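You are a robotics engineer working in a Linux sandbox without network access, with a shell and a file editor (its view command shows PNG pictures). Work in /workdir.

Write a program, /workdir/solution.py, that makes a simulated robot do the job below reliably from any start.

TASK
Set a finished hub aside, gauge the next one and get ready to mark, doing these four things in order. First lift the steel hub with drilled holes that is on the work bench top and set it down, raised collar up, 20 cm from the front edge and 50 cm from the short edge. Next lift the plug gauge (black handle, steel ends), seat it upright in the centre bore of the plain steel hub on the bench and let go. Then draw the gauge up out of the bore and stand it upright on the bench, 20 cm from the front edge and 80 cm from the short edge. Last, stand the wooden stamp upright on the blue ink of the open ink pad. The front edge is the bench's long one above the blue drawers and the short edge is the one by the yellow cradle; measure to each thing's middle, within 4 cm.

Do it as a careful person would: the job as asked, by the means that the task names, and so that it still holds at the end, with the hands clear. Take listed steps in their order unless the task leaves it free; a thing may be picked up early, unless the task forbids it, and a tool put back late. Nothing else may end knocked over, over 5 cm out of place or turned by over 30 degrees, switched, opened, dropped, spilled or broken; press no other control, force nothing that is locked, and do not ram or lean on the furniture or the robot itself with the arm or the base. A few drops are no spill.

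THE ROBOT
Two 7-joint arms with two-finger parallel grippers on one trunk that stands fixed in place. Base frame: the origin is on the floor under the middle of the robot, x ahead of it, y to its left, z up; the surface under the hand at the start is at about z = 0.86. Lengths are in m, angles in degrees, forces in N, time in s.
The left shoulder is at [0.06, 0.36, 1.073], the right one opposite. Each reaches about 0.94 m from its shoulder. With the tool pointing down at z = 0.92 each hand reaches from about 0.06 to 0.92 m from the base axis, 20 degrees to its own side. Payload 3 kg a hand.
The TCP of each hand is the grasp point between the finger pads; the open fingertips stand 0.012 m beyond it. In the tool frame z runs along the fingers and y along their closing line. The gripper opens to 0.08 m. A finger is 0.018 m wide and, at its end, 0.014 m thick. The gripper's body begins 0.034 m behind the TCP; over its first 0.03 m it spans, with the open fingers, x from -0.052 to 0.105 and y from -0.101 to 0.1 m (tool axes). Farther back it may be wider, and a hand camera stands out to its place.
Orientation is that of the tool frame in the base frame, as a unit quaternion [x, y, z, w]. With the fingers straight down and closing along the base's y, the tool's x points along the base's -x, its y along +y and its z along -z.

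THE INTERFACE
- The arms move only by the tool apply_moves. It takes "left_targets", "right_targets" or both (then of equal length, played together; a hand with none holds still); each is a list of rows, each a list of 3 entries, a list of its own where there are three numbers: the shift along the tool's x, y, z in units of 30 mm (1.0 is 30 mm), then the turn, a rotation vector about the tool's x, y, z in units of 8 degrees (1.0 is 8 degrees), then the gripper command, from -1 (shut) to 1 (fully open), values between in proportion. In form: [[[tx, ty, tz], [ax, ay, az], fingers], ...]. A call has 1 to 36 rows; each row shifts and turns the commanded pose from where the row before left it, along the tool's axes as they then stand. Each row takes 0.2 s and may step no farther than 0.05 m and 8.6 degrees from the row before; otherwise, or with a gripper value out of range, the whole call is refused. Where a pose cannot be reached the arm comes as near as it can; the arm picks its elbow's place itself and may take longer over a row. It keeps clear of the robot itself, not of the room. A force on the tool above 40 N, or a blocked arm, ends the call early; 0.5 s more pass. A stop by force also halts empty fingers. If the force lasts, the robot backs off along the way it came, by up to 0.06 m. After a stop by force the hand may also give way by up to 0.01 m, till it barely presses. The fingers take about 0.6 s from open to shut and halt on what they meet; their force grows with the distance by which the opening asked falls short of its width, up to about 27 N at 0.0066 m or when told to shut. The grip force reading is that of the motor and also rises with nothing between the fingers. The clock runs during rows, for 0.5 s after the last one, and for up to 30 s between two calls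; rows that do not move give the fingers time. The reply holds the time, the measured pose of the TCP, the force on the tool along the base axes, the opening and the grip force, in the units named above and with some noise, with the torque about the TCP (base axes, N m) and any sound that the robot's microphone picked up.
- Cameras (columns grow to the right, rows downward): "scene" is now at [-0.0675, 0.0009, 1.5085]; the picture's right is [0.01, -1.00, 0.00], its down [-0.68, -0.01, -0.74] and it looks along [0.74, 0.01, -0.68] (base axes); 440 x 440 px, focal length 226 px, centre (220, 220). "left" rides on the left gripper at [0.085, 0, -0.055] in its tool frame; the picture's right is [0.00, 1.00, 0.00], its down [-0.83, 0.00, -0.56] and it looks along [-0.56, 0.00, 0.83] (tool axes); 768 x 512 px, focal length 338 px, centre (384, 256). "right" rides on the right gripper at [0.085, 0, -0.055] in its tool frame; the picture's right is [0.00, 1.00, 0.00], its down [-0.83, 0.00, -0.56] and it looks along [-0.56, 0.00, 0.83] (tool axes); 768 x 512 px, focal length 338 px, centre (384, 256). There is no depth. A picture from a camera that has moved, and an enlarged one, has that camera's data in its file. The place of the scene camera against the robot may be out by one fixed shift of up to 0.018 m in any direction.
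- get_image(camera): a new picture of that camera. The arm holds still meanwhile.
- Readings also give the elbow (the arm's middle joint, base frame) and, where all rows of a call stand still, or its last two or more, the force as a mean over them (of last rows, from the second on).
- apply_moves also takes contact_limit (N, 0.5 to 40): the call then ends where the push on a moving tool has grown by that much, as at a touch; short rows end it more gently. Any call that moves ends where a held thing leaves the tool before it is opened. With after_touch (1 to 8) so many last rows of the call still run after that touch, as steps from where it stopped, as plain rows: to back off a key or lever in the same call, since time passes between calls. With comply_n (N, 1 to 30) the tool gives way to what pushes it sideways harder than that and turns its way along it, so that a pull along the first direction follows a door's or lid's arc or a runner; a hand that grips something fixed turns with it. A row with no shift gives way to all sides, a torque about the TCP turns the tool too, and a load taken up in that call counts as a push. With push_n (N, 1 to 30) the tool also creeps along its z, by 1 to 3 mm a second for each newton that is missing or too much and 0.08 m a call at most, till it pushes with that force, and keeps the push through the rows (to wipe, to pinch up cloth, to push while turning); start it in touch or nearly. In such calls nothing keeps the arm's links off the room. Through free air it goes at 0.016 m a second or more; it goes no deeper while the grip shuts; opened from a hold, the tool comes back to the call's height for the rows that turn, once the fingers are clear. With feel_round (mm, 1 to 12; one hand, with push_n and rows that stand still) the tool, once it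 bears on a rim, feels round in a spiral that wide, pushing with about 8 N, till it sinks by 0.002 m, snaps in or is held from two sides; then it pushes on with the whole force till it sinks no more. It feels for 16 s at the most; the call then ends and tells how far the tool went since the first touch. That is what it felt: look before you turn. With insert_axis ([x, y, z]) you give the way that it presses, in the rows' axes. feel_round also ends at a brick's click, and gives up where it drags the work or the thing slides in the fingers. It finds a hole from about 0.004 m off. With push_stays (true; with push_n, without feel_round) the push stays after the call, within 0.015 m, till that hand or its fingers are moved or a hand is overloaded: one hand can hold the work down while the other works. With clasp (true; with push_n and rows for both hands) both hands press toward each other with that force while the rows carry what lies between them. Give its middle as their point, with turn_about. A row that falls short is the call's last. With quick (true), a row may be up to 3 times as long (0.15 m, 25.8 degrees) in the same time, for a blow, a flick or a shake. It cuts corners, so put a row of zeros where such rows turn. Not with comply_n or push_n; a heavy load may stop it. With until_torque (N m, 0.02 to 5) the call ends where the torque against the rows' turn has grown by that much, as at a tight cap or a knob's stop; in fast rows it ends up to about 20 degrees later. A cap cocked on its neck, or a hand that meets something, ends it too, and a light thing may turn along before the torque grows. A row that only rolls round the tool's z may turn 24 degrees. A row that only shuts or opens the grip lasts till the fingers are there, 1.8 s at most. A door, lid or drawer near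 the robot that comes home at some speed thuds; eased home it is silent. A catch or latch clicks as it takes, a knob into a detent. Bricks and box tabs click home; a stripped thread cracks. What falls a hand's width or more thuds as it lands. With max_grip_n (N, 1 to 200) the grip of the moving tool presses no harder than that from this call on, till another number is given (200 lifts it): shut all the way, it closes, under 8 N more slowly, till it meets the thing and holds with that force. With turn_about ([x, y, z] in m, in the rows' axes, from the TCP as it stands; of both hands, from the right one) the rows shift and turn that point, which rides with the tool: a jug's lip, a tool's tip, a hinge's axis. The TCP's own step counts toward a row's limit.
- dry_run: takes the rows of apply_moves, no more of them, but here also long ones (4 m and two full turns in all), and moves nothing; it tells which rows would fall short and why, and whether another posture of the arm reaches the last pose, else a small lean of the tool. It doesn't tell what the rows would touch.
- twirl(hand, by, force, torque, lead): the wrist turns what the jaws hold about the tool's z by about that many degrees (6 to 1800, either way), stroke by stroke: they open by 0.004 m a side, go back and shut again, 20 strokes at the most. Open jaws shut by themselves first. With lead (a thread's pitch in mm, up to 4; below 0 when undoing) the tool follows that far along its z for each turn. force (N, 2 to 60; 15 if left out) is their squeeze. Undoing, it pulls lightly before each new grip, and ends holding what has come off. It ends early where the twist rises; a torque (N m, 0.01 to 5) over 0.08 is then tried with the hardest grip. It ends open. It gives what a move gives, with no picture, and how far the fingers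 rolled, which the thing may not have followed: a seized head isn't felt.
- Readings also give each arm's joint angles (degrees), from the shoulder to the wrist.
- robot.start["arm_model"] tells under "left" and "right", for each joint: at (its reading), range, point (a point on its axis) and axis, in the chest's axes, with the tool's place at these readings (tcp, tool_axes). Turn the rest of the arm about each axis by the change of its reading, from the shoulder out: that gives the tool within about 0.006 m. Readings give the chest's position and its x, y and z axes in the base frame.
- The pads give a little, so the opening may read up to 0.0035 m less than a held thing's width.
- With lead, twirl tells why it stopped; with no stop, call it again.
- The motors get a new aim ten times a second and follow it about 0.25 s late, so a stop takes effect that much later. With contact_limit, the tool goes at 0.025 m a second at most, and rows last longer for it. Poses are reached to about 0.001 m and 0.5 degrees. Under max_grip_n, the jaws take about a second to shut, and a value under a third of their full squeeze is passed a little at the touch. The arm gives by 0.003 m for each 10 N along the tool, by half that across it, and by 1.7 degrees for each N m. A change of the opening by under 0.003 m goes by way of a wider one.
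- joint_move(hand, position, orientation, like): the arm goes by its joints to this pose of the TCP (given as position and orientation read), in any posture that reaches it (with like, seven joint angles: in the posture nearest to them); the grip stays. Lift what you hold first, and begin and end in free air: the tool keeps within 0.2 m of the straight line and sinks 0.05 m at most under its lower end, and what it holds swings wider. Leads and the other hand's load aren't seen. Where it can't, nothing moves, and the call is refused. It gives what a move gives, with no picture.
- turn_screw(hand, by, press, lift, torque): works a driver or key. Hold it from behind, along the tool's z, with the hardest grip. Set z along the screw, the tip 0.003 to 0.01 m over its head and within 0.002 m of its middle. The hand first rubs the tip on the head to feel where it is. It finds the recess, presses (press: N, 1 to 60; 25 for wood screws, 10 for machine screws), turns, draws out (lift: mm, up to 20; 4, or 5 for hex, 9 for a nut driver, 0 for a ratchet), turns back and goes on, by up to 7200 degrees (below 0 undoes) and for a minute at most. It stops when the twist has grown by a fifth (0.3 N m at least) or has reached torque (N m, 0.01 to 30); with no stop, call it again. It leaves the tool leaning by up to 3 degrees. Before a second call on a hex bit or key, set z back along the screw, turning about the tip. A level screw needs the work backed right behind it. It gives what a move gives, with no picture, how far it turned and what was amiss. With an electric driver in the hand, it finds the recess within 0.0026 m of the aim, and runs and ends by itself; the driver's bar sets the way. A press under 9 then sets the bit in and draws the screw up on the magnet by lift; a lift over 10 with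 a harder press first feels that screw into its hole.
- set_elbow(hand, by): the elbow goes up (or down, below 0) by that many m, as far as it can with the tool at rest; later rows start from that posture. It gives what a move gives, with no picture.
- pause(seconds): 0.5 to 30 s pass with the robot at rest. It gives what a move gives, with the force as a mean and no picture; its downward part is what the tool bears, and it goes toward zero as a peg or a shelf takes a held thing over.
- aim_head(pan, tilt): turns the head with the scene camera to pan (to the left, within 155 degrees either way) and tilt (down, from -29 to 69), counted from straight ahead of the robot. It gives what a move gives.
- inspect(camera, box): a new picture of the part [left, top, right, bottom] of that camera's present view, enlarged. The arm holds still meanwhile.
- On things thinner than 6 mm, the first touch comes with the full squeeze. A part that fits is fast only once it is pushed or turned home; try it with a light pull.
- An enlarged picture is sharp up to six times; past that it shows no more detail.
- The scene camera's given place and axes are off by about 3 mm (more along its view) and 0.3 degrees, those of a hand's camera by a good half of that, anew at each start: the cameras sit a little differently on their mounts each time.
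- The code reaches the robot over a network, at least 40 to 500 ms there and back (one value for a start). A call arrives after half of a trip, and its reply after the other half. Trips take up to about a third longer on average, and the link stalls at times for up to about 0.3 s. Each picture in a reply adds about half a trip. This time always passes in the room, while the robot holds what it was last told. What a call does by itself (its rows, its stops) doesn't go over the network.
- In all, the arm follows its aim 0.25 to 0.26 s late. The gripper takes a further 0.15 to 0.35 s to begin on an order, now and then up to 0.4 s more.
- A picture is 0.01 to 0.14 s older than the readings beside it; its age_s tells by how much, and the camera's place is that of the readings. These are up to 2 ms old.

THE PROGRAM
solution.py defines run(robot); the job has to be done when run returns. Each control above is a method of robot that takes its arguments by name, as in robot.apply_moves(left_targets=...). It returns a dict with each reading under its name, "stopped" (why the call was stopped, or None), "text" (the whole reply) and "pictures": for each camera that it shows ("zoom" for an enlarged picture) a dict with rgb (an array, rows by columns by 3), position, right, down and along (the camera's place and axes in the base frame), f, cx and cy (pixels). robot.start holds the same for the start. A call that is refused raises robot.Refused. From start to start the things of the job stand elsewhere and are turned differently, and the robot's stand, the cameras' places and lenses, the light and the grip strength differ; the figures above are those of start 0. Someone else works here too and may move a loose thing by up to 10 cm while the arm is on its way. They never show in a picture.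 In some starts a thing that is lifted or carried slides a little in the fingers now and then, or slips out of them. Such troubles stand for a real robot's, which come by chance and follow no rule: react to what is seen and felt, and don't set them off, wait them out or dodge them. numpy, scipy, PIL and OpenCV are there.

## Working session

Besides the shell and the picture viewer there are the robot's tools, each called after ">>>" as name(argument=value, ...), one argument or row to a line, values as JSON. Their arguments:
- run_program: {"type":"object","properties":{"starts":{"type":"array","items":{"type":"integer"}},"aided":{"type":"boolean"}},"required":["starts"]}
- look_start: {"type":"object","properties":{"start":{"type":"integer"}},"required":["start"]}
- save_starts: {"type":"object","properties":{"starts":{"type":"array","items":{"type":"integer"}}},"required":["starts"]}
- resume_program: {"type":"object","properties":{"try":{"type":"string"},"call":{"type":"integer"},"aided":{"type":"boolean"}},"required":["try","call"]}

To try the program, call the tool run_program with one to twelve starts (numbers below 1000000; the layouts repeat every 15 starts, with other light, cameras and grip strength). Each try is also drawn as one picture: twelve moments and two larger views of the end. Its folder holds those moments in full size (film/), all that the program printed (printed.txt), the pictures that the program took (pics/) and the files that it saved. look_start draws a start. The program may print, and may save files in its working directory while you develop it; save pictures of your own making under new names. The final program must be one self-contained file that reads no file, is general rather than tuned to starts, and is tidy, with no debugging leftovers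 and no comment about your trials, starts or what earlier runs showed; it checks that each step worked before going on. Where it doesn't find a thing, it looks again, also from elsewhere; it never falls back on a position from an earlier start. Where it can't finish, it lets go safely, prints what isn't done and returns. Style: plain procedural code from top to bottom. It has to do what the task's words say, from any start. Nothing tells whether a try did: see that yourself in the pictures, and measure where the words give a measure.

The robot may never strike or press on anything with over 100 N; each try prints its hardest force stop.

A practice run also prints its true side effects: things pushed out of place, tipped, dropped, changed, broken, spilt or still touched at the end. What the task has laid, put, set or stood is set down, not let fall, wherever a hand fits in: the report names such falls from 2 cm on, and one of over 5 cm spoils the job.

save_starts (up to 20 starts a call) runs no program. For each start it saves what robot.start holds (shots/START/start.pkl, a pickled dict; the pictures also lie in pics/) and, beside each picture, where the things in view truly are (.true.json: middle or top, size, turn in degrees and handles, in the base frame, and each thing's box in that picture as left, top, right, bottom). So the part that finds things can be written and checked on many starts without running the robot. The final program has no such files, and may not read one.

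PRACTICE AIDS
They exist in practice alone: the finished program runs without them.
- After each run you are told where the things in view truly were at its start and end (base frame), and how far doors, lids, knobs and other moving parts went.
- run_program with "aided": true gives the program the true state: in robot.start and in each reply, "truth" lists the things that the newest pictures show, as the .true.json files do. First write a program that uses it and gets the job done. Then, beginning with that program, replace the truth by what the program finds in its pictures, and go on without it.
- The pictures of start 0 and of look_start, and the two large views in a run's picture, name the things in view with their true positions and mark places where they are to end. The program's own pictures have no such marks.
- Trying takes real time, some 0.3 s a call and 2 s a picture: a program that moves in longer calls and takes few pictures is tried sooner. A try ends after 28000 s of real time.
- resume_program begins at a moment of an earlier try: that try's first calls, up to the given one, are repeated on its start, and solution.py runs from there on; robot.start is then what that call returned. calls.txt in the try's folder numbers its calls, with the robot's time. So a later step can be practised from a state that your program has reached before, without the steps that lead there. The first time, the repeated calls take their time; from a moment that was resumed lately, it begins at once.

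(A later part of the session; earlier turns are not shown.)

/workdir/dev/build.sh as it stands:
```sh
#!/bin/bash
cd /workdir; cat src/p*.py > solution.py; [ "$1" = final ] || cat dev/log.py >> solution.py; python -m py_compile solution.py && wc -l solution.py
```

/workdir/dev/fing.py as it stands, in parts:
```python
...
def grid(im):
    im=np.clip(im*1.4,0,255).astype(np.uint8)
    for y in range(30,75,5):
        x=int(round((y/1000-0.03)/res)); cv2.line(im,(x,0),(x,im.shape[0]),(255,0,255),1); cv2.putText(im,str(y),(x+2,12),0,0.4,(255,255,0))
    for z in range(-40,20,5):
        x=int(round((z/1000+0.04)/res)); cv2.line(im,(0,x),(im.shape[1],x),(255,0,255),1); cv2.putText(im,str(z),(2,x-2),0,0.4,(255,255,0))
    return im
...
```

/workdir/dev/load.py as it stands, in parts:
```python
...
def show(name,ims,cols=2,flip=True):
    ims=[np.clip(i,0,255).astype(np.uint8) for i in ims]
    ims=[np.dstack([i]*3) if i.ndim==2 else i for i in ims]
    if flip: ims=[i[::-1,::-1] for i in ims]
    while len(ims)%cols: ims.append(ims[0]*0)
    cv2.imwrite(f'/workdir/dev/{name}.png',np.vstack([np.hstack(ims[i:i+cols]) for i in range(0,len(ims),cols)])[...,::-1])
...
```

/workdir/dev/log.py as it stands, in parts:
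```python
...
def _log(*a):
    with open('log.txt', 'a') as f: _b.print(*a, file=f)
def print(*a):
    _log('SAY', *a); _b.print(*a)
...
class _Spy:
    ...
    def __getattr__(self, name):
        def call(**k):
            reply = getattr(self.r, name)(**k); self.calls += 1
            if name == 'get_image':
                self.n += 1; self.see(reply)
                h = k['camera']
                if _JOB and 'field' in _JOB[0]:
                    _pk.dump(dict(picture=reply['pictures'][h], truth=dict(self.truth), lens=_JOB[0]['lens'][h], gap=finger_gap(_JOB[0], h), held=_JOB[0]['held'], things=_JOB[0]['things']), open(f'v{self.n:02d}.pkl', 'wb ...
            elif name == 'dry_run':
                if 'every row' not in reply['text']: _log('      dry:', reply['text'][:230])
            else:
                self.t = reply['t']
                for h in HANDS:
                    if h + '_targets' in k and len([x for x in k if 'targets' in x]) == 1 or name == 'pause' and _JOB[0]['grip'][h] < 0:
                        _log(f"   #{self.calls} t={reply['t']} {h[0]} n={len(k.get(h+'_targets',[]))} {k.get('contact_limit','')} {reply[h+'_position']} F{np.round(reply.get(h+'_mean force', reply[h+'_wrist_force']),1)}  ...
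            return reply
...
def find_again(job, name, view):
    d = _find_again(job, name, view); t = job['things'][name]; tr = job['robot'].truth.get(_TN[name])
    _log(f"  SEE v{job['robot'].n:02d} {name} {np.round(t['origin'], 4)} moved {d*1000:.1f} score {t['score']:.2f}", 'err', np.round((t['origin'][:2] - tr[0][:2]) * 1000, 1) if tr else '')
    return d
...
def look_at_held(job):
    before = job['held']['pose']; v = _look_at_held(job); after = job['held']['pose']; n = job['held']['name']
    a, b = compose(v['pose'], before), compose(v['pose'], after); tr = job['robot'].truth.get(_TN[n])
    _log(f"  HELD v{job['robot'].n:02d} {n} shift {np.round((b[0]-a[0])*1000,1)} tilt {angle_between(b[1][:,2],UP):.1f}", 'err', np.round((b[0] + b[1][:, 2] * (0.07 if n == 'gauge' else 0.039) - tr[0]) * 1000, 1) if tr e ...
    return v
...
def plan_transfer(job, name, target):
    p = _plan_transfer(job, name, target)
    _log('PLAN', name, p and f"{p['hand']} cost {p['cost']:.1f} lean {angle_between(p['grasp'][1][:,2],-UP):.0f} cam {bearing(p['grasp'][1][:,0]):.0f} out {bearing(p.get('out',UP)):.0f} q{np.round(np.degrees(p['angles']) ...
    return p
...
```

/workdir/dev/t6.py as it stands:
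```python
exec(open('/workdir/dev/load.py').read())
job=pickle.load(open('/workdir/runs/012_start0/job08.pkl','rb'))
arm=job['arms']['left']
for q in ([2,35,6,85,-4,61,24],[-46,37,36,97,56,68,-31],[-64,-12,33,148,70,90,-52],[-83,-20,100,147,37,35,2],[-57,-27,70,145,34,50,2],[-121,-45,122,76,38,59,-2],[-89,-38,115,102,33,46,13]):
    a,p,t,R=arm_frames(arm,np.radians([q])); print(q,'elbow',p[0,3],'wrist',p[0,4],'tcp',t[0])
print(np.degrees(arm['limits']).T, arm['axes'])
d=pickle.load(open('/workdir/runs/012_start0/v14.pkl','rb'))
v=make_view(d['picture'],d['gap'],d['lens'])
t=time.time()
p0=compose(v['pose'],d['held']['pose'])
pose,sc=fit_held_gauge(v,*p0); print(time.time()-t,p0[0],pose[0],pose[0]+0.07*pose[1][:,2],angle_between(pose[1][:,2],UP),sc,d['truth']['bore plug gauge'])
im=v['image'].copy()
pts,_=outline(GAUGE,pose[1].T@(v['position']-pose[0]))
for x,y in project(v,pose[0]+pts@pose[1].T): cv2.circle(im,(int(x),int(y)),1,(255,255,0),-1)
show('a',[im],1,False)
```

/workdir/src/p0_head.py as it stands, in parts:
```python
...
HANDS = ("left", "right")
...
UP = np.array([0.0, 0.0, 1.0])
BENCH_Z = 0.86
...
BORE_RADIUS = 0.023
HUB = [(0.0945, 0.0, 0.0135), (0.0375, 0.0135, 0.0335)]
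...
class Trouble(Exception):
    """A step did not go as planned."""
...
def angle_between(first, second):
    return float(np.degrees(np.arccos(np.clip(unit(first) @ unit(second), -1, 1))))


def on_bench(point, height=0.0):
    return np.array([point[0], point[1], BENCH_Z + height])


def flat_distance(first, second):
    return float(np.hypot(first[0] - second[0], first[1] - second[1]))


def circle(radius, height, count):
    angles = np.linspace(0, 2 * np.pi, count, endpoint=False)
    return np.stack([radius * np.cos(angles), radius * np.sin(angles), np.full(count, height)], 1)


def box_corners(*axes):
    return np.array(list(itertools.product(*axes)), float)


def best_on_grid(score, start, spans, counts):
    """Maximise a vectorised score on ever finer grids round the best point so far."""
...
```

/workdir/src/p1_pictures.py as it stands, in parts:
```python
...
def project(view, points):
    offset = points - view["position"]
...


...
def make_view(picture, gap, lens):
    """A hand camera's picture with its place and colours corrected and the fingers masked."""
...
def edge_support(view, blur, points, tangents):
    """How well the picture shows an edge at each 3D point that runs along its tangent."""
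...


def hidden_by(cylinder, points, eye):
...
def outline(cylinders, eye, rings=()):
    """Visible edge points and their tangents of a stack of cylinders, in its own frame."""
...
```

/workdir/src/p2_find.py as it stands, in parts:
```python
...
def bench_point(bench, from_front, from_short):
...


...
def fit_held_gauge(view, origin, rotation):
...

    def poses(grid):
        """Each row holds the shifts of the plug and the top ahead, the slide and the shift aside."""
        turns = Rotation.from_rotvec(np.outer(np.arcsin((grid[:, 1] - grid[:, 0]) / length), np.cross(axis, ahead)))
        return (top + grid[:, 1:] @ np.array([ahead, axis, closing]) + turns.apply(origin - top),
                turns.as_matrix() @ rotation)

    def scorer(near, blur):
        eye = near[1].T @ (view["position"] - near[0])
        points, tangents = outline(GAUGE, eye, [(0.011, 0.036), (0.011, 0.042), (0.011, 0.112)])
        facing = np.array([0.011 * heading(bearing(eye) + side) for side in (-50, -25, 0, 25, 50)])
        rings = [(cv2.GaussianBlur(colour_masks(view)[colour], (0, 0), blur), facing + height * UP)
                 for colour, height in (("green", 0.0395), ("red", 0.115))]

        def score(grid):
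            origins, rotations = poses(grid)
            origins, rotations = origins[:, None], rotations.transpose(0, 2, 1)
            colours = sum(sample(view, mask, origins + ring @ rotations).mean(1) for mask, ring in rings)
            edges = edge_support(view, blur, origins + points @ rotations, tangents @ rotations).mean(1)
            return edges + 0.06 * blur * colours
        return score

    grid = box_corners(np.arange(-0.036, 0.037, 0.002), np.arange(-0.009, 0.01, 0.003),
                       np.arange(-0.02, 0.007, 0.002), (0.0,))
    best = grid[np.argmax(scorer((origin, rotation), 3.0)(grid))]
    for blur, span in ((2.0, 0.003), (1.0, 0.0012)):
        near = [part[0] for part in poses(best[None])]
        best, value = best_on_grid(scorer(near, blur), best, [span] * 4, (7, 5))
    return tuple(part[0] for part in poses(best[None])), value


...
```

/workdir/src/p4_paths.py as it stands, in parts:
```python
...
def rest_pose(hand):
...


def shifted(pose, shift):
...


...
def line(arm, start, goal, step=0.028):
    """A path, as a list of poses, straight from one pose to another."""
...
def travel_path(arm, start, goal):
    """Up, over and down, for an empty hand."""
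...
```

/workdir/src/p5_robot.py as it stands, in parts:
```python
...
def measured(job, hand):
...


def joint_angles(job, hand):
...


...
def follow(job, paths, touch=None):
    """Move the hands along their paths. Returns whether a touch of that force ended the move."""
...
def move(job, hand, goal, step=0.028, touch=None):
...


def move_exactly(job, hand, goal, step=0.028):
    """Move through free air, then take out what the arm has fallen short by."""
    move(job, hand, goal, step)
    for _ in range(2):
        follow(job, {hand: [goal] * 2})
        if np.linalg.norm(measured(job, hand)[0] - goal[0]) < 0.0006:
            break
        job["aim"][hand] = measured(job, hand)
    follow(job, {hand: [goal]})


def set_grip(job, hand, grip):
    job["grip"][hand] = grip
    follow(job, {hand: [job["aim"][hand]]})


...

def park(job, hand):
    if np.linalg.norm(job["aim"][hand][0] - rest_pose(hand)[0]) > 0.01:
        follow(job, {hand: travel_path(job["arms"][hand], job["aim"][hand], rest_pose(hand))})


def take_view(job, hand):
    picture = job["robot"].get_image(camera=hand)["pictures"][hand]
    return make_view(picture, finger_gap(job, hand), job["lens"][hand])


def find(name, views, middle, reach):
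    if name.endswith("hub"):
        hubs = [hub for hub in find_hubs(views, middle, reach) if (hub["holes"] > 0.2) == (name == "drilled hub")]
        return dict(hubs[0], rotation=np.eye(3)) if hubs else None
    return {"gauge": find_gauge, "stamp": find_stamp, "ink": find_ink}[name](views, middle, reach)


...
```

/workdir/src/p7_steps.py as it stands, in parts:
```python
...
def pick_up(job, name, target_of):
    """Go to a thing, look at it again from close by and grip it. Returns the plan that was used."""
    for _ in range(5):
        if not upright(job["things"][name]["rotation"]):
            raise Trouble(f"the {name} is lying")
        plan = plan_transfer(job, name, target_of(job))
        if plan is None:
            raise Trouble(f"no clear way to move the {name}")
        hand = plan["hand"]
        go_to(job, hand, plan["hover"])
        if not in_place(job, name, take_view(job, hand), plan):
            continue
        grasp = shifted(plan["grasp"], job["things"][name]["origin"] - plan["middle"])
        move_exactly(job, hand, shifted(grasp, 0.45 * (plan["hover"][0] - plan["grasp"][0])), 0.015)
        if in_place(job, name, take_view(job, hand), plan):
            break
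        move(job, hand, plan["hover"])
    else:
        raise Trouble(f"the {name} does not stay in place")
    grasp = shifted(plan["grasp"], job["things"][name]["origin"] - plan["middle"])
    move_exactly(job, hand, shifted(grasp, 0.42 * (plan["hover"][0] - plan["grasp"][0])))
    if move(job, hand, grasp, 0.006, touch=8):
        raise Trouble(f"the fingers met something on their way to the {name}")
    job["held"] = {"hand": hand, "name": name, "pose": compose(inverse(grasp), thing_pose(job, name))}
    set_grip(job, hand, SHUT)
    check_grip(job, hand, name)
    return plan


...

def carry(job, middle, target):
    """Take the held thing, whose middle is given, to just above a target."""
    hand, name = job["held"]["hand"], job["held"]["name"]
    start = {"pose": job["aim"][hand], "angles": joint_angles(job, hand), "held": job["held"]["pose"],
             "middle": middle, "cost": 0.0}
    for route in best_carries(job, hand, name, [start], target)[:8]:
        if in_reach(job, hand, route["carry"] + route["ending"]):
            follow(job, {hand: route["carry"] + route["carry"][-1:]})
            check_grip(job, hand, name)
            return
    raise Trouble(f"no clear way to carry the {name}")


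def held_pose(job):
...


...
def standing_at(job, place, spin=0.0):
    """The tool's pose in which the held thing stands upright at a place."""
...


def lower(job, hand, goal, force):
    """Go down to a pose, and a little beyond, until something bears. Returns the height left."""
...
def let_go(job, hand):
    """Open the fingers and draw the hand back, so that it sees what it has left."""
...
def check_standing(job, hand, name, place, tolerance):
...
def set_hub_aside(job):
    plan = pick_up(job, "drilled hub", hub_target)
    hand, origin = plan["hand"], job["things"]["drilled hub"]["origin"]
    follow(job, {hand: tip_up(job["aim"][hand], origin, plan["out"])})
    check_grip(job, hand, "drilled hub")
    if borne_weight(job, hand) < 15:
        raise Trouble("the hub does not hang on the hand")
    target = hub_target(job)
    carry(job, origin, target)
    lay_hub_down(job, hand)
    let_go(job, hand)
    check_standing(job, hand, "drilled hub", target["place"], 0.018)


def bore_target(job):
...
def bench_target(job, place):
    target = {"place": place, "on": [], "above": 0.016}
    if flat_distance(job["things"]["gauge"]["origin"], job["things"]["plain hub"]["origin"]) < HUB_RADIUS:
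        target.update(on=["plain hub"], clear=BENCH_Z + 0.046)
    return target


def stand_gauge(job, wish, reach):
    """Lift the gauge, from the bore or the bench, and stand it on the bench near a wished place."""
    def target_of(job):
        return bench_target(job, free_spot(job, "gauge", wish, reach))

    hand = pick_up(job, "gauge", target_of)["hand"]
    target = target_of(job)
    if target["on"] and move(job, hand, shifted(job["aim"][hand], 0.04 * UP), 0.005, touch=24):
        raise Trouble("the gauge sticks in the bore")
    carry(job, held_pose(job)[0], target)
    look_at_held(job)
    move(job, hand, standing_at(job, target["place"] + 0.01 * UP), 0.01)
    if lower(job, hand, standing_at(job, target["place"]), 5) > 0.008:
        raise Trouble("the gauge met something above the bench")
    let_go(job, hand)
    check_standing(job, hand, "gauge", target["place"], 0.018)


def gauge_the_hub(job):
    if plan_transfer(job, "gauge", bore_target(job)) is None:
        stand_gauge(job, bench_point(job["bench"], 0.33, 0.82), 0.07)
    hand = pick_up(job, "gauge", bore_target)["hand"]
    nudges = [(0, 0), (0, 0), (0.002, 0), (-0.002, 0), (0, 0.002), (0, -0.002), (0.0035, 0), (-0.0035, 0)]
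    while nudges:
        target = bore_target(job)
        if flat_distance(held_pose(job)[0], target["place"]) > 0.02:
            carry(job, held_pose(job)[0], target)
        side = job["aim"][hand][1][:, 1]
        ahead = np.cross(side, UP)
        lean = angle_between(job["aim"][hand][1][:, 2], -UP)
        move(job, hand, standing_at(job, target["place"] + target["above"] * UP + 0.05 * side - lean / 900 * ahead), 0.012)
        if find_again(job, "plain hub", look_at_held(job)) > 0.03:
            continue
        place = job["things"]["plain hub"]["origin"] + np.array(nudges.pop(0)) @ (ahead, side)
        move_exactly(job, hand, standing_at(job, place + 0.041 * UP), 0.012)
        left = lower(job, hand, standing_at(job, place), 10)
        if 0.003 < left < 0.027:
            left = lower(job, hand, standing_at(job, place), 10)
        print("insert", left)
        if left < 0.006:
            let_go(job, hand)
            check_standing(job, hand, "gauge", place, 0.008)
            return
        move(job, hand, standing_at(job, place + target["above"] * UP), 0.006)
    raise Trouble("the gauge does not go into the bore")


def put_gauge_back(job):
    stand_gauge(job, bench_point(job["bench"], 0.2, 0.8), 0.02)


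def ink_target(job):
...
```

View /workdir/dev/a.png

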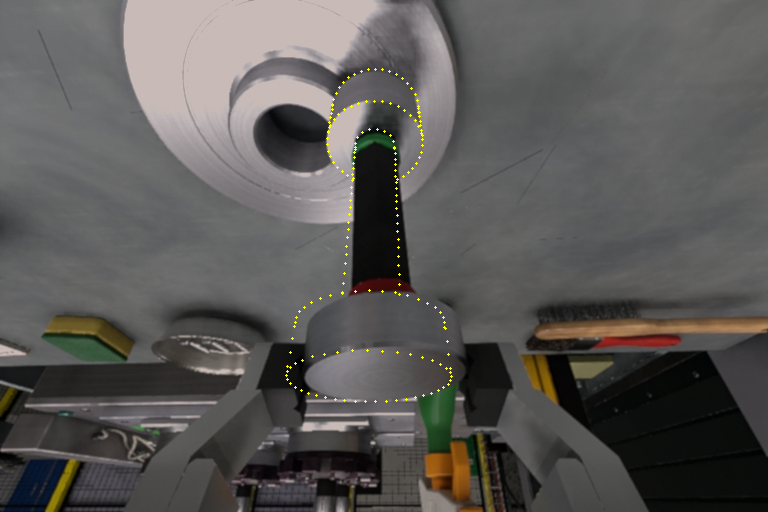

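```bash
cd /workdir && python - <<'E'
p='src/p2_find.py'; s=open(p).read()
old=s[s.index("    def poses(grid):\n        \"\"\"Each row holds the shifts of the plug"):s.index("    def scorer(near, blur):")]
new='''    def poses(grid):
        """Each row holds the shifts of the plug and the top ahead, the slide and the plug's shift aside."""
        swung = np.outer(grid[:, 1] - grid[:, 0], ahead) - np.outer(grid[:, 3], closing)
        turns = Rotation.from_rotvec(np.cross(axis, swung) / length)
        return top + grid[:, 1:3] @ np.array([ahead, axis]) + turns.apply(origin - top), turns.as_matrix() @ rotation

'''
s=s.replace(old,new)
s=s.replace("""    grid = box_corners(np.arange(-0.036, 0.037, 0.002), np.arange(-0.009, 0.01, 0.003),
                       np.arange(-0.02, 0.007, 0.002), (0.0,))
    best = grid[np.argmax(scorer((origin, rotation), 3.0)(grid))]
    for blur, span in ((2.0, 0.003), (1.0, 0.0012)):
        near = [part[0] for part in poses(best[None])]
        best, value = best_on_grid(scorer(near, blur), best, [span] * 4, (7, 5))
""","""    grid = box_corners(np.arange(-0.036, 0.037, 0.003), np.arange(-0.009, 0.01, 0.003),
                       np.arange(-0.022, 0.007, 0.002), (-0.004, 0.0, 0.004))
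    best = grid[np.argmax(scorer((origin, rotation), 3.0)(grid))]
    for blur, span in ((2.0, 0.003), (1.0, 0.0012)):
        near = [part[0] for part in poses(best[None])]
        best, value = best_on_grid(scorer(near, blur), best, [span] * 4, (7, 5))
""")
open(p,'w').write(s)

p='src/p5_robot.py'; s=open(p).read()
old=s[s.index("def move_exactly"):s.index("def set_grip")]
new='''def move_exactly(job, hand, goal, step=0.028):
    """Move through free air, then take out what the arm has fallen short by."""
    follow(job, {hand: line(job["arms"][hand], job["aim"][hand], goal, step) + [goal] * 2})
    if np.linalg.norm(measured(job, hand)[0] - goal[0]) > 0.0006:
        job["aim"][hand] = measured(job, hand)
        follow(job, {hand: [goal] * 3})


'''
s=s.replace(old,new)
old=s[s.index("def park("):s.index("def take_view")]
new='''def park(job, hand):
    """Take an empty hand out of the way, and untwist the arm if its shoulder has wound up."""
    arm, rest = job["arms"][hand], rest_pose(hand)
    if np.linalg.norm(job["aim"][hand][0] - rest[0]) > 0.01:
        follow(job, {hand: travel_path(arm, job["aim"][hand], rest)})
        if abs(joint_angles(job, hand)[2]) > np.radians(60):
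            try:
                job["reading"] = job["robot"].joint_move(
                    hand=hand, position=rest[0].tolist(), like=np.degrees(arm["at"]).tolist(),
                    orientation=Rotation.from_matrix(rest[1]).as_quat().tolist())
                job["aim"][hand] = measured(job, hand)
            except job["robot"].Refused:
                print(f"The {hand} arm keeps its posture.")


'''
s=s.replace(old,new)
open(p,'w').write(s)

p='src/p7_steps.py'; s=open(p).read()
s=s.replace("""    move_exactly(job, hand, shifted(grasp, 0.42 * (plan["hover"][0] - plan["grasp"][0])))
    if move(job, hand, grasp, 0.006, touch=8):
""","""    if move(job, hand, grasp, 0.006, touch=8):
""")
s=s.replace("""    check_standing(job, hand, "drilled hub", target["place"], 0.018)
""","""    check_standing(job, hand, "drilled hub", target["place"], 0.018)
    park(job, hand)
""")
old=s[s.index("def gauge_the_hub"):s.index("def put_gauge_back")]
new='''def gauge_the_hub(job):
    if plan_transfer(job, "gauge", bore_target(job)) is None:
        stand_gauge(job, bench_point(job["bench"], 0.33, 0.82), 0.07)
    hand = pick_up(job, "gauge", bore_target)["hand"]
    nudges = [(0, 0), (0, 0), (0.002, 0), (-0.002, 0), (0, 0.002), (0, -0.002), (0.0035, 0), (-0.0035, 0)]
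    while nudges:
        target = bore_target(job)
        if flat_distance(held_pose(job)[0], target["place"]) > 0.09:
            carry(job, held_pose(job)[0], target, 0.075)
        side = job["aim"][hand][1][:, 1]
        ahead = np.cross(side, UP)
        lean = angle_between(job["aim"][hand][1][:, 2], -UP)
        aside = 0.066 * side * np.sign(side @ (held_pose(job)[0] - target["place"]))
        move(job, hand, standing_at(job, target["place"] + target["above"] * UP + aside - lean / 900 * ahead), 0.012)
        if find_again(job, "plain hub", look_at_held(job)) > 0.03:
            continue
        place = job["things"]["plain hub"]["origin"] + np.array(nudges.pop(0)) @ (ahead, side)
        move(job, hand, standing_at(job, on_bench(held_pose(job)[0], target["above"])), 0.012)
        move_exactly(job, hand, standing_at(job, place + target["above"] * UP), 0.012)
        left = lower(job, hand, standing_at(job, place), 10)
        if 0.004 < left < 0.027:
            lower(job, hand, standing_at(job, place), 10)
        if left > 0.004:
            look_at_held(job)
        if held_pose(job)[0][2] < BENCH_Z + 0.005:
            let_go(job, hand)
            check_standing(job, hand, "gauge", place, 0.008)
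            return
        move(job, hand, standing_at(job, place + target["above"] * UP), 0.006)
    raise Trouble("the gauge does not go into the bore")


'''
s=s.replace(old,new)
s=s.replace('''def carry(job, middle, target):
    """Take the held thing, whose middle is given, to just above a target."""''','''def carry(job, middle, target, short=0.0):
    """Take the held thing, whose middle is given, to just above a target, or that far short of it."""''')
s=s.replace('''            follow(job, {hand: route["carry"] + route["carry"][-1:]})
''','''            path = [pose for pose in route["carry"] if flat_distance(pose[0], route["carry"][-1][0]) >= short]
            follow(job, {hand: path + path[-1:]})
''')
s=s.replace('''    if target["on"] and move(job, hand, shifted(job["aim"][hand], 0.04 * UP), 0.005, touch=24):
        raise Trouble("the gauge sticks in the bore")
''','''    if target["on"]:
        if move(job, hand, shifted(job["aim"][hand], 0.046 * UP), 0.005, touch=24):
            raise Trouble("the gauge sticks in the bore")
        look_at_held(job)
''')
s=s.replace('''    target = {"place": place, "on": [], "above": 0.016}''','''    target = {"place": place, "on": [], "above": 0.026}''')
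open(p,'w').write(s)
p='dev/log.py'; s=open(p).read()
s=s.replace("""                for h in HANDS:
                    if h + '_targets'""","""                if name == 'joint_move': _log('   JM', k['hand'], reply['t'], reply[k['hand'] + '_position'], reply[k['hand'] + '_joint angles'], reply['text'][:150])
                for h in HANDS:
                    if h + '_targets'""")
open(p,'w').write(s)
E
python dev/t6.py | tail -1; dev/build.sh
```

```text
1.9268436431884766 [ 0.6339 -0.0326  0.9072] [ 0.6376 -0.0382  0.8929] [ 0.6363 -0.0352  0.9629] 2.6545801775922246 0.5717497523030362 ([0.635, -0.035, 0.963], 59.0, 3)
1545 solution.py
```

>>> run_program(
  starts=[0],
  aided=true,
)

```text
start 0: the program ran to its end; ended at 516 s after 236 calls; force stops 0; side effects: none; picture: runs/013_start0/film.png
truly, at the start (base frame, m): drilled steel hub middle [0.75, 0.333, 0.877], turned 69.0 degrees; work bench top [0.69, -0.25, 0.86], turned -90.0 degrees; bore plug gauge middle [0.824, 0.102, 0.93], turned 59.0 degrees; hub bore top [0.653, -0.084, 0.86], turned 131.0 degrees; rubber stamp middle [0.468, -0.107, 0.899], turned 14.0 degrees; ink pad top [0.493, -0.527, 0.874], turned -48.0 degrees; plain steel hub middle [0.653, -0.084, 0.877], turned 171.0 degrees; ink pad middle [0.52, -0.503, 0.868], turned -48.0 degrees; left bench drawer middle [0.441, 0.25, 0.731], slid to 0.0 (shut 0.0, open 0.34); small spray bottle trigger middle [0.911, 0.02, 1.04], turned to -0.0 degrees (shut 0.0, open 20.0)
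truly, at the end (base frame, m): drilled steel hub middle [0.47, 0.32, 0.877], turned 69.0 degrees; work bench top [0.69, -0.25, 0.86], turned -90.0 degrees; bore plug gauge middle [0.707, -0.103, 0.899], turned 93.0 degrees; hub bore top [0.652, -0.084, 0.86], turned 131.0 degrees; rubber stamp middle [0.468, -0.107, 0.899], turned 14.0 degrees; ink pad top [0.493, -0.527, 0.874], turned -48.0 degrees; ink pad middle [0.52, -0.503, 0.868], turned -48.0 degrees; feeder index button middle [0.675, -0.645, 0.93], slid to -0.0 (shut 0.0, open 0.004)
truly, parts that move: left bench drawer slides from 0 (shut) to 340 (open) mm: 0 at the start, 0 to 0 on the way, 0 at the end; small spray bottle trigger turns from 0 (shut) to 20 (open) degrees: -0 at the start, -0 to -0 on the way, -0 at the end; feeder index button slides from 0 (shut) to 4 (open) mm: -0 at the start, -0 to -0 on the way, -0 at the end
Trying to seat the gauge in the plain hub: the gauge does not go into the bore
Trying to seat the gauge in the plain hub: the gauge is lying
Trying to seat the gauge in the plain hub: the gauge is lying
Trying to seat the gauge in the plain hub: the gauge is lying
Trying to seat the gauge in the plain hub: the gauge is lying
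Not done: seat the gauge in the plain hub; stand the gauge on the bench; stand the stamp on the ink
```

```bash
cd /workdir && grep -n "" runs/013_start0/log.txt | sed -n '20,110p' | sed 's/ M\[[^]]*\]//; s/stopped in row \([0-9]*\) ([a-z ]*): the force on the tool changed.*/TOUCH \1/' | cut -c1-170
```

```text
20:   #32 t=86.1 l n=2  [0.485, 0.2643, 0.8786] F[-0.  -0.2  0.1] gap 0.08 0.0 q[-82 -19 100 148  36  34   1]  
21:   #33 t=88.8 l n=10  [0.4866, 0.2638, 0.9636] F[ 0.   0.4 -0.4] gap 0.08 0.0 q[-57 -26  71 145  34  50   3]  
22:      TRUTH drilled steel hub ([0.75, 0.333, 0.877], 69.0, 0) -> ([0.47, 0.32, 0.877], 69.0, 0)
23:  SEE v11 drilled hub [0.4707 0.3202 0.86  ] moved 1.3 score 0.38 err [0.7 0.2]
24:   #35 t=93.8 l n=20  [0.3812, 0.5631, 1.2496] F[-0.1 -0.3 -0.4] gap 0.08 0.0 q[-55 -33  16 123   9  89 -42]  
25:PLAN gauge left cost 0.0 lean 20 cam 161 out 0 q[-10  52  45  71 -43  51  19]
26:PLAN gauge left cost 0.0 lean 20 cam 161 out 0 q[-10  52  45  71 -43  51  19]
27:   #38 t=106.0 l n=26  [0.7907, 0.1137, 1.0877] F[-0.1 -0.1  0.6] gap 0.08 0.0 q[-15  38  46  79 -33  55  16]  
28:  SEE v12 gauge [0.8231 0.1018 0.86  ] moved 3.6 score 1.53 err [-0.9 -0.2]
29:   #40 t=108.3 l n=6  [0.8076, 0.1087, 1.0341] F[0.  0.1 0.1] gap 0.08 0.0 q[-13  44  44  77 -37  52  18]  
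30:   #41 t=109.5 l n=3  [0.8075, 0.1068, 1.0331] F[ 0.4 -0.  -0.1] gap 0.08 0.0 q[-12  44  44  77 -38  52  18]  
31:  SEE v13 gauge [0.8231 0.1017 0.86  ] moved 0.0 score 1.50 err [-0.9 -0.3]
32:   #43 t=113.0 l n=9 8 [0.8235, 0.1008, 0.9903] F[ 0.1  0.  -0.1] gap 0.08 0.0 q[ -9  50  41  73 -39  50  18]  
33:   #44 t=114.7 l n=1  [0.8236, 0.1016, 0.9903] F[ 0.2  0.7 -0. ] gap 0.0461 26.8 q[ -9  50  41  73 -39  50  18]  
34:   #46 t=118.5 l n=14  [0.7101, -0.0229, 1.0347] F[ 0.4  0.5 -8. ] gap 0.0461 26.4 q[ -4  37  44  87 -39  50  34]  
35:   #47 t=120.3 l n=6  [0.6539, -0.0151, 1.0352] F[-0.7 -0.8 -7.6] gap 0.0461 27.3 q[ -8  28  47 102 -36  44  37]  
36:      TRUTH bore plug gauge ([0.824, 0.102, 0.93], 59.0, 0) -> ([0.654, -0.015, 0.975], 59.0, 0)
37:  HELD v14 gauge shift [ 0.8  0.6 -1. ] tilt 0.7 err [-0.2  0.5 -0.2] ([0.654, -0.015, 0.975], 59.0, 0)
38:  SEE v14 plain hub [ 0.6514 -0.0833  0.86  ] moved 2.1 score 0.38 err [-1.6  0.7]
39:   #49 t=122.8 l n=2  [0.6524, -0.0144, 1.0364] F[ 1.2 -0.3 -7.2] gap 0.0461 27.3 q[ -9  27  48 102 -36  43  37]  
40:   #50 t=125.1 l n=8  [0.65, -0.0831, 1.0357] F[ 0.3 -0.3 -7.8] gap 0.0461 26.9 q[  1  34  46  92 -41  49  42]  
41:   #51 t=127.0 l n=13 10 [0.6491, -0.0836, 1.0242] F[ 1.1  1.2 -5.3] gap 0.0461 27.1 q[  2  35  45  92 -42  48  43] TOUCH 6
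42:      TRUTH bore plug gauge ([0.654, -0.015, 0.975], 59.0, 0) -> ([0.65, -0.084, 0.964], 59.0, 0)
43:  HELD v15 gauge shift [-1.9  0.6  0. ] tilt 1.0 err [-0.7  0.6  0.1] ([0.65, -0.084, 0.964], 59.0, 0)
44:   #53 t=129.5 l n=3  [0.6499, -0.0832, 1.036] F[-0.5  0.3 -8. ] gap 0.0461 26.9 q[  1  34  45  93 -41  47  43]  
45:   #54 t=131.5 l n=7  [0.6067, -0.139, 1.0358] F[ 0.5 -0.3 -7.8] gap 0.0461 27.0 q[  8  34  44  91 -43  49  49]  
46:      TRUTH bore plug gauge ([0.65, -0.084, 0.964], 59.0, 0) -> ([0.608, -0.139, 0.976], 59.0, 1)
47:  HELD v16 gauge shift [ 0.2 -0.9  0.3] tilt 0.6 err [-0.9 -0.2 -0.1] ([0.608, -0.139, 0.976], 59.0, 1)
48:  SEE v16 plain hub [ 0.6513 -0.0849  0.86  ] moved 1.6 score 0.32 err [-1.7 -0.9]
49:   #56 t=134.1 l n=2  [0.6073, -0.1396, 1.0355] F[ 0.8 -1.2 -8.4] gap 0.0461 26.8 q[  9  35  44  90 -42  50  49]  
50:   #57 t=136.3 l n=8  [0.6502, -0.084, 1.0347] F[-0.2 -0.1 -8. ] gap 0.0461 27.1 q[  2  34  44  92 -40  48  42]  
51:   #58 t=137.5 l n=3  [0.6503, -0.0845, 1.0363] F[ 0.1  0.5 -7.7] gap 0.0461 27.1 q[  3  34  44  92 -40  48  42]  
52:   #59 t=139.9 l n=13 10 [0.651, -0.0843, 1.0144] F[ 2.5  0.7 -5.6] gap 0.0461 27.1 q[  2  36  44  93 -43  46  44] TOUCH 7
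53:   #60 t=141.3 l n=9 10 [0.6506, -0.0843, 1.0143] F[ 3.7 -0.6 -5.1] gap 0.0461 26.8 q[  3  35  43  93 -43  46  44] TOUCH 4
54:      TRUTH bore plug gauge ([0.608, -0.139, 0.976], 59.0, 1) -> ([0.652, -0.084, 0.954], 59.0, 1)
55:  HELD v17 gauge shift [-0.1 -0.4 -0.2] tilt 0.2 err [-0.9 -0.4  0.1] ([0.652, -0.084, 0.954], 59.0, 1)
56:   #62 t=144.4 l n=5  [0.6494, -0.0854, 1.0358] F[ 0.5  0.1 -8.4] gap 0.0461 26.8 q[  2  34  44  92 -41  48  43]  
57:   #63 t=146.4 l n=7  [0.6491, -0.0149, 1.0351] F[ 0.3  0.2 -7.4] gap 0.0461 26.7 q[ -8  26  46 104 -37  41  37]  
58:      TRUTH bore plug gauge ([0.652, -0.084, 0.954], 59.0, 1) -> ([0.651, -0.015, 0.97], 60.0, 1)
59:  HELD v18 gauge shift [ 1.5  0.1 -4.2] tilt 0.9 err [-0.7 -0.   0.6] ([0.651, -0.015, 0.97], 60.0, 1)
60:  SEE v18 plain hub [ 0.6503 -0.0833  0.86  ] moved 1.9 score 0.36 err [-1.7  0.7]
61:   #65 t=148.9 l n=2  [0.6509, -0.0151, 1.0393] F[-0.5  0.2 -6.3] gap 0.0461 26.5 q[ -8  26  47 102 -36  43  36]  
62:   #66 t=151.1 l n=8  [0.6509, -0.0831, 1.0394] F[ 0.2 -0.  -8.3] gap 0.0461 26.6 q[  2  34  45  91 -40  49  42]  
63:   #67 t=152.3 l n=3  [0.6508, -0.0835, 1.0406] F[ 0.1  0.4 -8. ] gap 0.0461 27.8 q[  2  34  45  91 -40  49  42]  
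64:   #68 t=154.8 l n=13 10 [0.6515, -0.0846, 1.0145] F[ 1.4  0.6 -6.4] gap 0.0461 26.8 q[  3  35  43  92 -42  47  44] TOUCH 7
65:   #69 t=156.1 l n=8 10 [0.651, -0.0846, 1.0136] F[ 0.6  1.4 -7.4] gap 0.0461 27.5 q[  3  35  42  92 -42  47  44] TOUCH 3
66:      TRUTH bore plug gauge ([0.651, -0.015, 0.97], 60.0, 1) -> ([0.652, -0.084, 0.949], 60.0, 0)
67:  HELD v19 gauge shift [-1.4 -0.1  1.7] tilt 1.5 err [-3.1  0.5  1.9] ([0.652, -0.084, 0.949], 60.0, 0)
68:   #71 t=159.4 l n=6  [0.6553, -0.0854, 1.0398] F[ 0.4 -0.8 -8. ] gap 0.0461 26.7 q[  4  35  43  89 -39  51  41]  
69:   #72 t=161.4 l n=7  [0.6544, -0.0154, 1.0395] F[-0.6 -0.7 -8.2] gap 0.0461 27.3 q[ -7  27  45 101 -35  45  35]  
70:      TRUTH bore plug gauge ([0.652, -0.084, 0.949], 60.0, 0) -> ([0.654, -0.015, 0.975], 60.0, 1)
71:  HELD v20 gauge shift [ 0.6  0.5 -1.3] tilt 1.3 err [-0.7  0.7  0.5] ([0.654, -0.015, 0.975], 60.0, 1)
72:  SEE v20 plain hub [ 0.6504 -0.0832  0.86  ] moved 0.1 score 0.38 err [-1.6  0.8]
73:   #74 t=163.8 l n=2  [0.6517, -0.0139, 1.0406] F[-0.3  0.2 -8.5] gap 0.0461 26.7 q[ -7  26  46 102 -35  43  36]  
74:   #75 t=166.1 l n=8  [0.6482, -0.0834, 1.0396] F[-0.1 -0.  -7.8] gap 0.0461 26.6 q[  2  33  44  92 -40  49  42]  
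75:   #76 t=167.3 l n=3  [0.6477, -0.0822, 1.0402] F[-0.3 -0.2 -7.8] gap 0.0461 26.8 q[  2  33  44  92 -39  48  42]  
76:   #77 t=169.2 l n=13 10 [0.6483, -0.0832, 1.0285] F[ 1.1  0.5 -7.2] gap 0.0461 27.0 q[  3  34  43  93 -40  47  42] TOUCH 6
77:      TRUTH bore plug gauge ([0.654, -0.015, 0.975], 60.0, 1) -> ([0.648, -0.083, 0.964], 60.0, 1)
78:  HELD v21 gauge shift [-2.5  1.3  0.5] tilt 1.5 err [-1.   0.5  1.1] ([0.648, -0.083, 0.964], 60.0, 1)
79:   #79 t=171.8 l n=3  [0.6466, -0.0814, 1.0395] F[ 0.2  0.1 -8.5] gap 0.0461 26.7 q[  2  32  44  94 -40  46  43]  
80:   #80 t=173.8 l n=7  [0.6045, -0.1376, 1.0391] F[-0.2  0.4 -7. ] gap 0.0461 26.7 q[  9  33  42  92 -42  48  49]  
81:      TRUTH bore plug gauge ([0.648, -0.083, 0.964], 60.0, 1) -> ([0.606, -0.138, 0.975], 60.0, 1)
82:  HELD v22 gauge shift [-0.2 -1.  -0.7] tilt 0.9 err [-0.6 -0.5 -0. ] ([0.606, -0.138, 0.975], 60.0, 1)
83:  SEE v22 plain hub [ 0.6504 -0.0842  0.86  ] moved 1.0 score 0.31 err [-1.6 -0.2]
84:   #82 t=176.3 l n=2  [0.6031, -0.1387, 1.0398] F[ 0.6 -1.1 -7.2] gap 0.0461 27.3 q[  9  32  42  93 -42  48  50]  
85:   #83 t=178.8 l n=9  [0.6482, -0.0805, 1.0406] F[-0.4  0.3 -7.7] gap 0.0461 27.0 q[  3  31  42  94 -40  45  42]  
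86:   #84 t=180.0 l n=3  [0.6489, -0.0815, 1.0402] F[-0.1 -0.3 -7.8] gap 0.0461 26.9 q[  3  31  42  94 -40  45  43]  
87:   #85 t=181.9 l n=13 10 [0.6489, -0.0828, 1.0267] F[-0.9 -1.8 -7.8] gap 0.0461 27.2 q[  3  33  42  94 -42  44  44] TOUCH 6
88:      TRUTH bore plug gauge ([0.606, -0.138, 0.975], 60.0, 1) -> ([0.651, -0.083, 0.962], 60.0, 2)
89:  HELD v23 gauge shift [-0.5  0.6 -0.1] tilt 0.3 err [-0.8  0.1  0.5] ([0.651, -0.083, 0.962], 60.0, 2)
90:   #87 t=184.7 l n=4  [0.6491, -0.0821, 1.0394] F[-0.7 -0.2 -7.9] gap 0.0461 27.7 q[  2  32  43  94 -41  46  43]  
91:   #88 t=186.8 l n=7  [0.6457, -0.0131, 1.0405] F[-0.2 -0.1 -7.2] gap 0.0461 26.6 q[ -8  24  45 106 -36  39  37]  
92:      TRUTH bore plug gauge ([0.651, -0.083, 0.962], 60.0, 2) -> ([0.648, -0.014, 0.976], 60.0, 2)
93:  HELD v24 gauge shift [ 2.1 -0.2  0.1] tilt 1.6 err [-0.8  0.6  0.3] ([0.648, -0.014, 0.976], 60.0, 2)
94:  SEE v24 plain hub [ 0.6504 -0.0835  0.86  ] moved 0.7 score 0.35 err [-1.6  0.5]
95:   #90 t=189.2 l n=2  [0.6484, -0.0143, 1.0411] F[ 0.2 -0.7 -7.5] gap 0.0459 26.9 q[ -8  25  45 104 -34  41  36]  
96:   #91 t=191.4 l n=8  [0.6493, -0.0858, 1.0404] F[ 0.  -0.3 -7.8] gap 0.0459 26.8 q[  3  33  44  92 -40  48  42]  
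97:   #92 t=192.6 l n=3  [0.6492, -0.0858, 1.0404] F[ 0.1  0.1 -8.1] gap 0.0459 27.2 q[  3  33  44  92 -40  48  42]  
98:   #93 t=194.6 l n=13 10 [0.6488, -0.0856, 1.0289] F[ 0.3  0.  -6.7] gap 0.0459 26.8 q[  3  34  43  93 -40  47  43] TOUCH 6
99:      TRUTH bore plug gauge ([0.648, -0.014, 0.976], 60.0, 2) -> ([0.649, -0.086, 0.964], 60.0, 0)
100:  HELD v25 gauge shift [-2.1  0.5 -0.1] tilt 1.8 err [-0.4  0.3  0.1] ([0.649, -0.086, 0.964], 60.0, 0)
101:   #95 t=197.1 l n=3  [0.6467, -0.0849, 1.0406] F[ 0.5  0.1 -7.8] gap 0.0459 27.0 q[  3  32  43  94 -41  46  44]  
102:   #96 t=199.2 l n=7  [0.6031, -0.1364, 1.04] F[ 0.3  0.1 -8.3] gap 0.0459 27.0 q[  9  32  42  93 -42  47  50]  
103:      TRUTH bore plug gauge ([0.649, -0.086, 0.964], 60.0, 0) -> ([0.605, -0.137, 0.975], 60.0, 2)
104:  HELD v26 gauge shift [ 2.5 -0.8 -0.4] tilt 0.8 err [ 1.2 -0.4  0.2] ([0.605, -0.137, 0.975], 60.0, 2)
105:  SEE v26 plain hub [ 0.6504 -0.0839  0.86  ] moved 0.4 score 0.31 err [-1.6  0.1]
106:   #98 t=201.9 l n=2  [0.6042, -0.1374, 1.0396] F[ 1.2  0.2 -7.4] gap 0.0459 27.1 q[ 10  32  42  92 -42  49  49]  
107:   #99 t=204.1 l n=8  [0.6498, -0.0833, 1.0389] F[ 0.   0.2 -7.8] gap 0.0459 26.9 q[  4  32  42  93 -40  46  42]  
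108:   #100 t=205.3 l n=3  [0.6514, -0.0845, 1.0403] F[ 0.1 -0.1 -7.9] gap 0.0459 26.9 q[  4  32  42  93 -39  46  42]  
109:   #101 t=207.4 l n=13 10 [0.6516, -0.0844, 1.0285] F[ 1.1  0.3 -6.4] gap 0.0459 26.9 q[  2  34  43  93 -42  45  44] TOUCH 6
110:      TRUTH bore plug gauge ([0.605, -0.137, 0.975], 60.0, 2) -> ([0.653, -0.085, 0.964], 60.0, 1)
```

View /workdir/runs/013_start0/film.png

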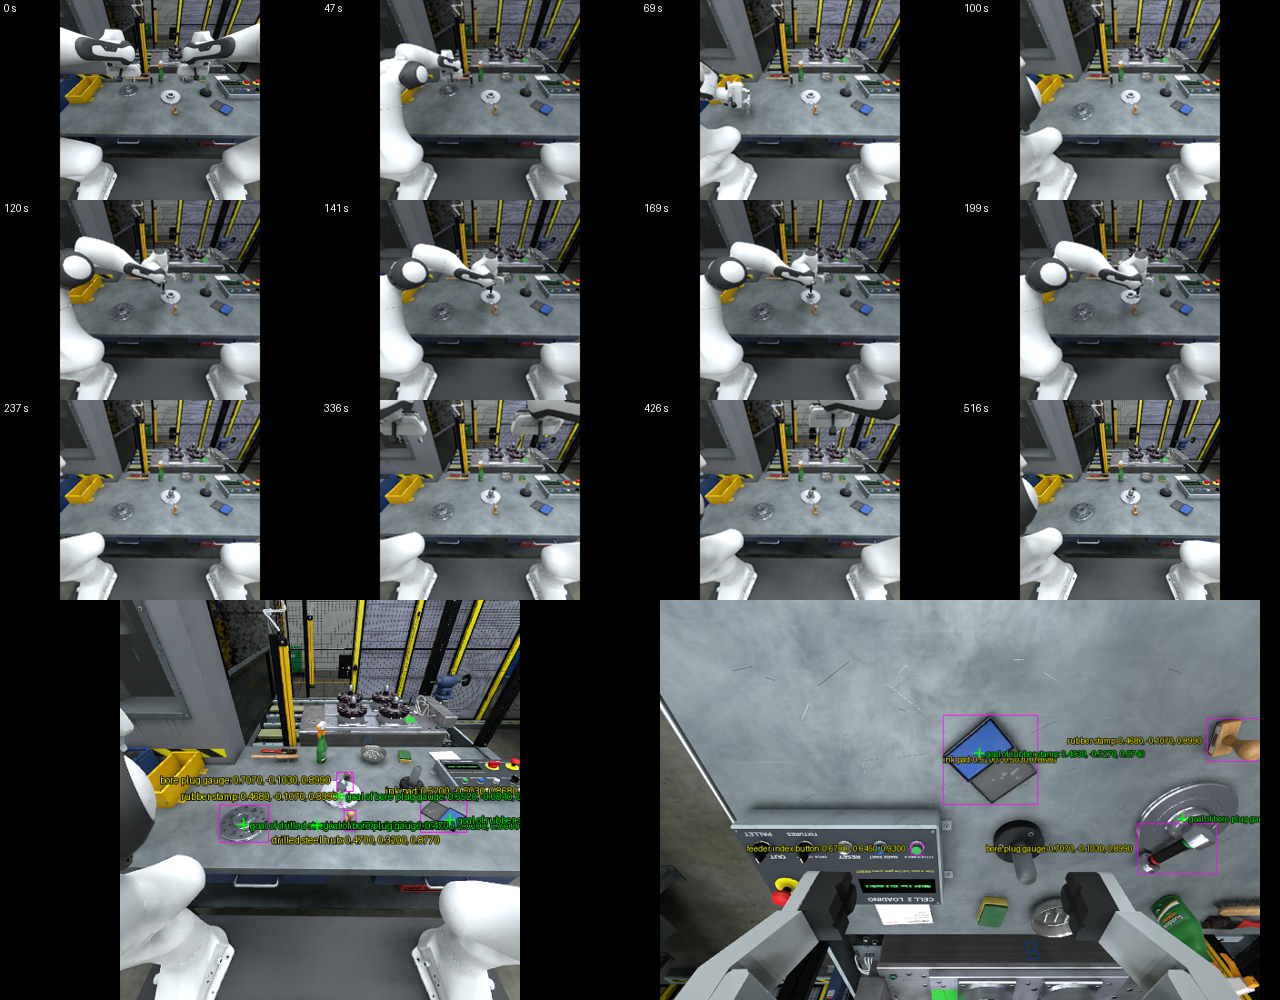

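```bash
cd /workdir && cat > dev/t7.py <<'E'
exec(open('/workdir/dev/load.py').read())
ims=[]
for n in (14,16):
    d=pickle.load(open(f'/workdir/runs/013_start0/v{n}.pkl','rb'))
    v=make_view(d['picture'],d['gap'],d['lens']); print(d['lens']['shift'])
    c=on_bench(d['truth']['plain steel hub'][0])
    K=4; im=cv2.resize(np.clip(v['image'],0,255),None,fx=K,fy=K,interpolation=cv2.INTER_CUBIC)
    pts,_=outline(HUB,v['position']-c,[(BORE_RADIUS+0.0007,HUB[1][2])])
    for x,y in project(v,c+pts): cv2.circle(im,(int((x+.5)*K),int((y+.5)*K)),2,(255,0,0),-1)
    u=project(v,c+0.02*UP); x0=int(max((u[0]-190)*K,0)); ims.append(im[0:260*K,x0:x0+380*K])
    # per ring fits
    for r,h in ((0.0945,0.0),(0.0945,0.0135),(0.0375,0.0135),(0.0375,0.0335),(0.0237,0.0335)):
        ring=circle(1,0,90); tang=np.cross(UP,ring)
        vis=~np.any([hidden_by(cy,ring*r+h*UP,v['position']-c) for cy in HUB],0)
        def sc(g): return edge_support(v,1.0,c+h*UP+np.column_stack([g[:,:2],np.zeros(len(g))])[:,None]+ring[vis]*(r+g[:,2,None,None]),tang[vis]).mean(1)
        b,val=best_on_grid(sc,(0,0,0),(0.003,0.003,0.002),(11,7,7)); print(n,r,h,np.round(b*1000,1),round(val,2))
show('a',[cv2.resize(i,None,fx=.62,fy=.62,interpolation=cv2.INTER_AREA) for i in ims],1,False)
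E
python dev/t7.py; grep -n "" runs/013_start0/calls.txt | sed -n '60,80p' | cut -c1-150
```

```text
[ 0.0003 -0.0017 -0.0041]
14 0.0945 0.0 [ 4.1 -0.2 -1.9] 0.21
14 0.0945 0.0135 [ 0.   0.2 -1.4] 0.36
14 0.0375 0.0135 [ 0.1 -0.5  1.4] 0.55
14 0.0375 0.0335 [-1.1  0.5 -1.4] 0.5
14 0.0237 0.0335 [-1.3  0.5 -0.5] 0.77
[ 0.0003 -0.0017 -0.0041]
16 0.0945 0.0 [-2.1 -2.7 -2.6] 0.23
16 0.0945 0.0135 [-1.9 -0.5 -0.4] 0.27
16 0.0375 0.0135 [-0.3  0.7  1. ] 0.53
16 0.0375 0.0335 [-1.3  0.4 -1.6] 0.36
16 0.0237 0.0335 [-2.2 -0.2 -0.9] 0.71
60:60 141.3 s apply_moves
61:61 141.4 s get_image
62:62 144.4 s apply_moves
63:63 146.4 s apply_moves
64:64 146.5 s get_image
65:65 148.9 s apply_moves
66:66 151.1 s apply_moves
67:67 152.3 s apply_moves
68:68 154.8 s apply_moves
69:69 156.1 s apply_moves
70:70 156.3 s get_image
71:71 159.4 s apply_moves
72:72 161.4 s apply_moves
73:73 161.5 s get_image
74:74 163.8 s apply_moves
75:75 166.1 s apply_moves
76:76 167.3 s apply_moves
77:77 169.2 s apply_moves
78:78 169.4 s get_image
79:79 171.8 s apply_moves
80:80 173.8 s apply_moves
```

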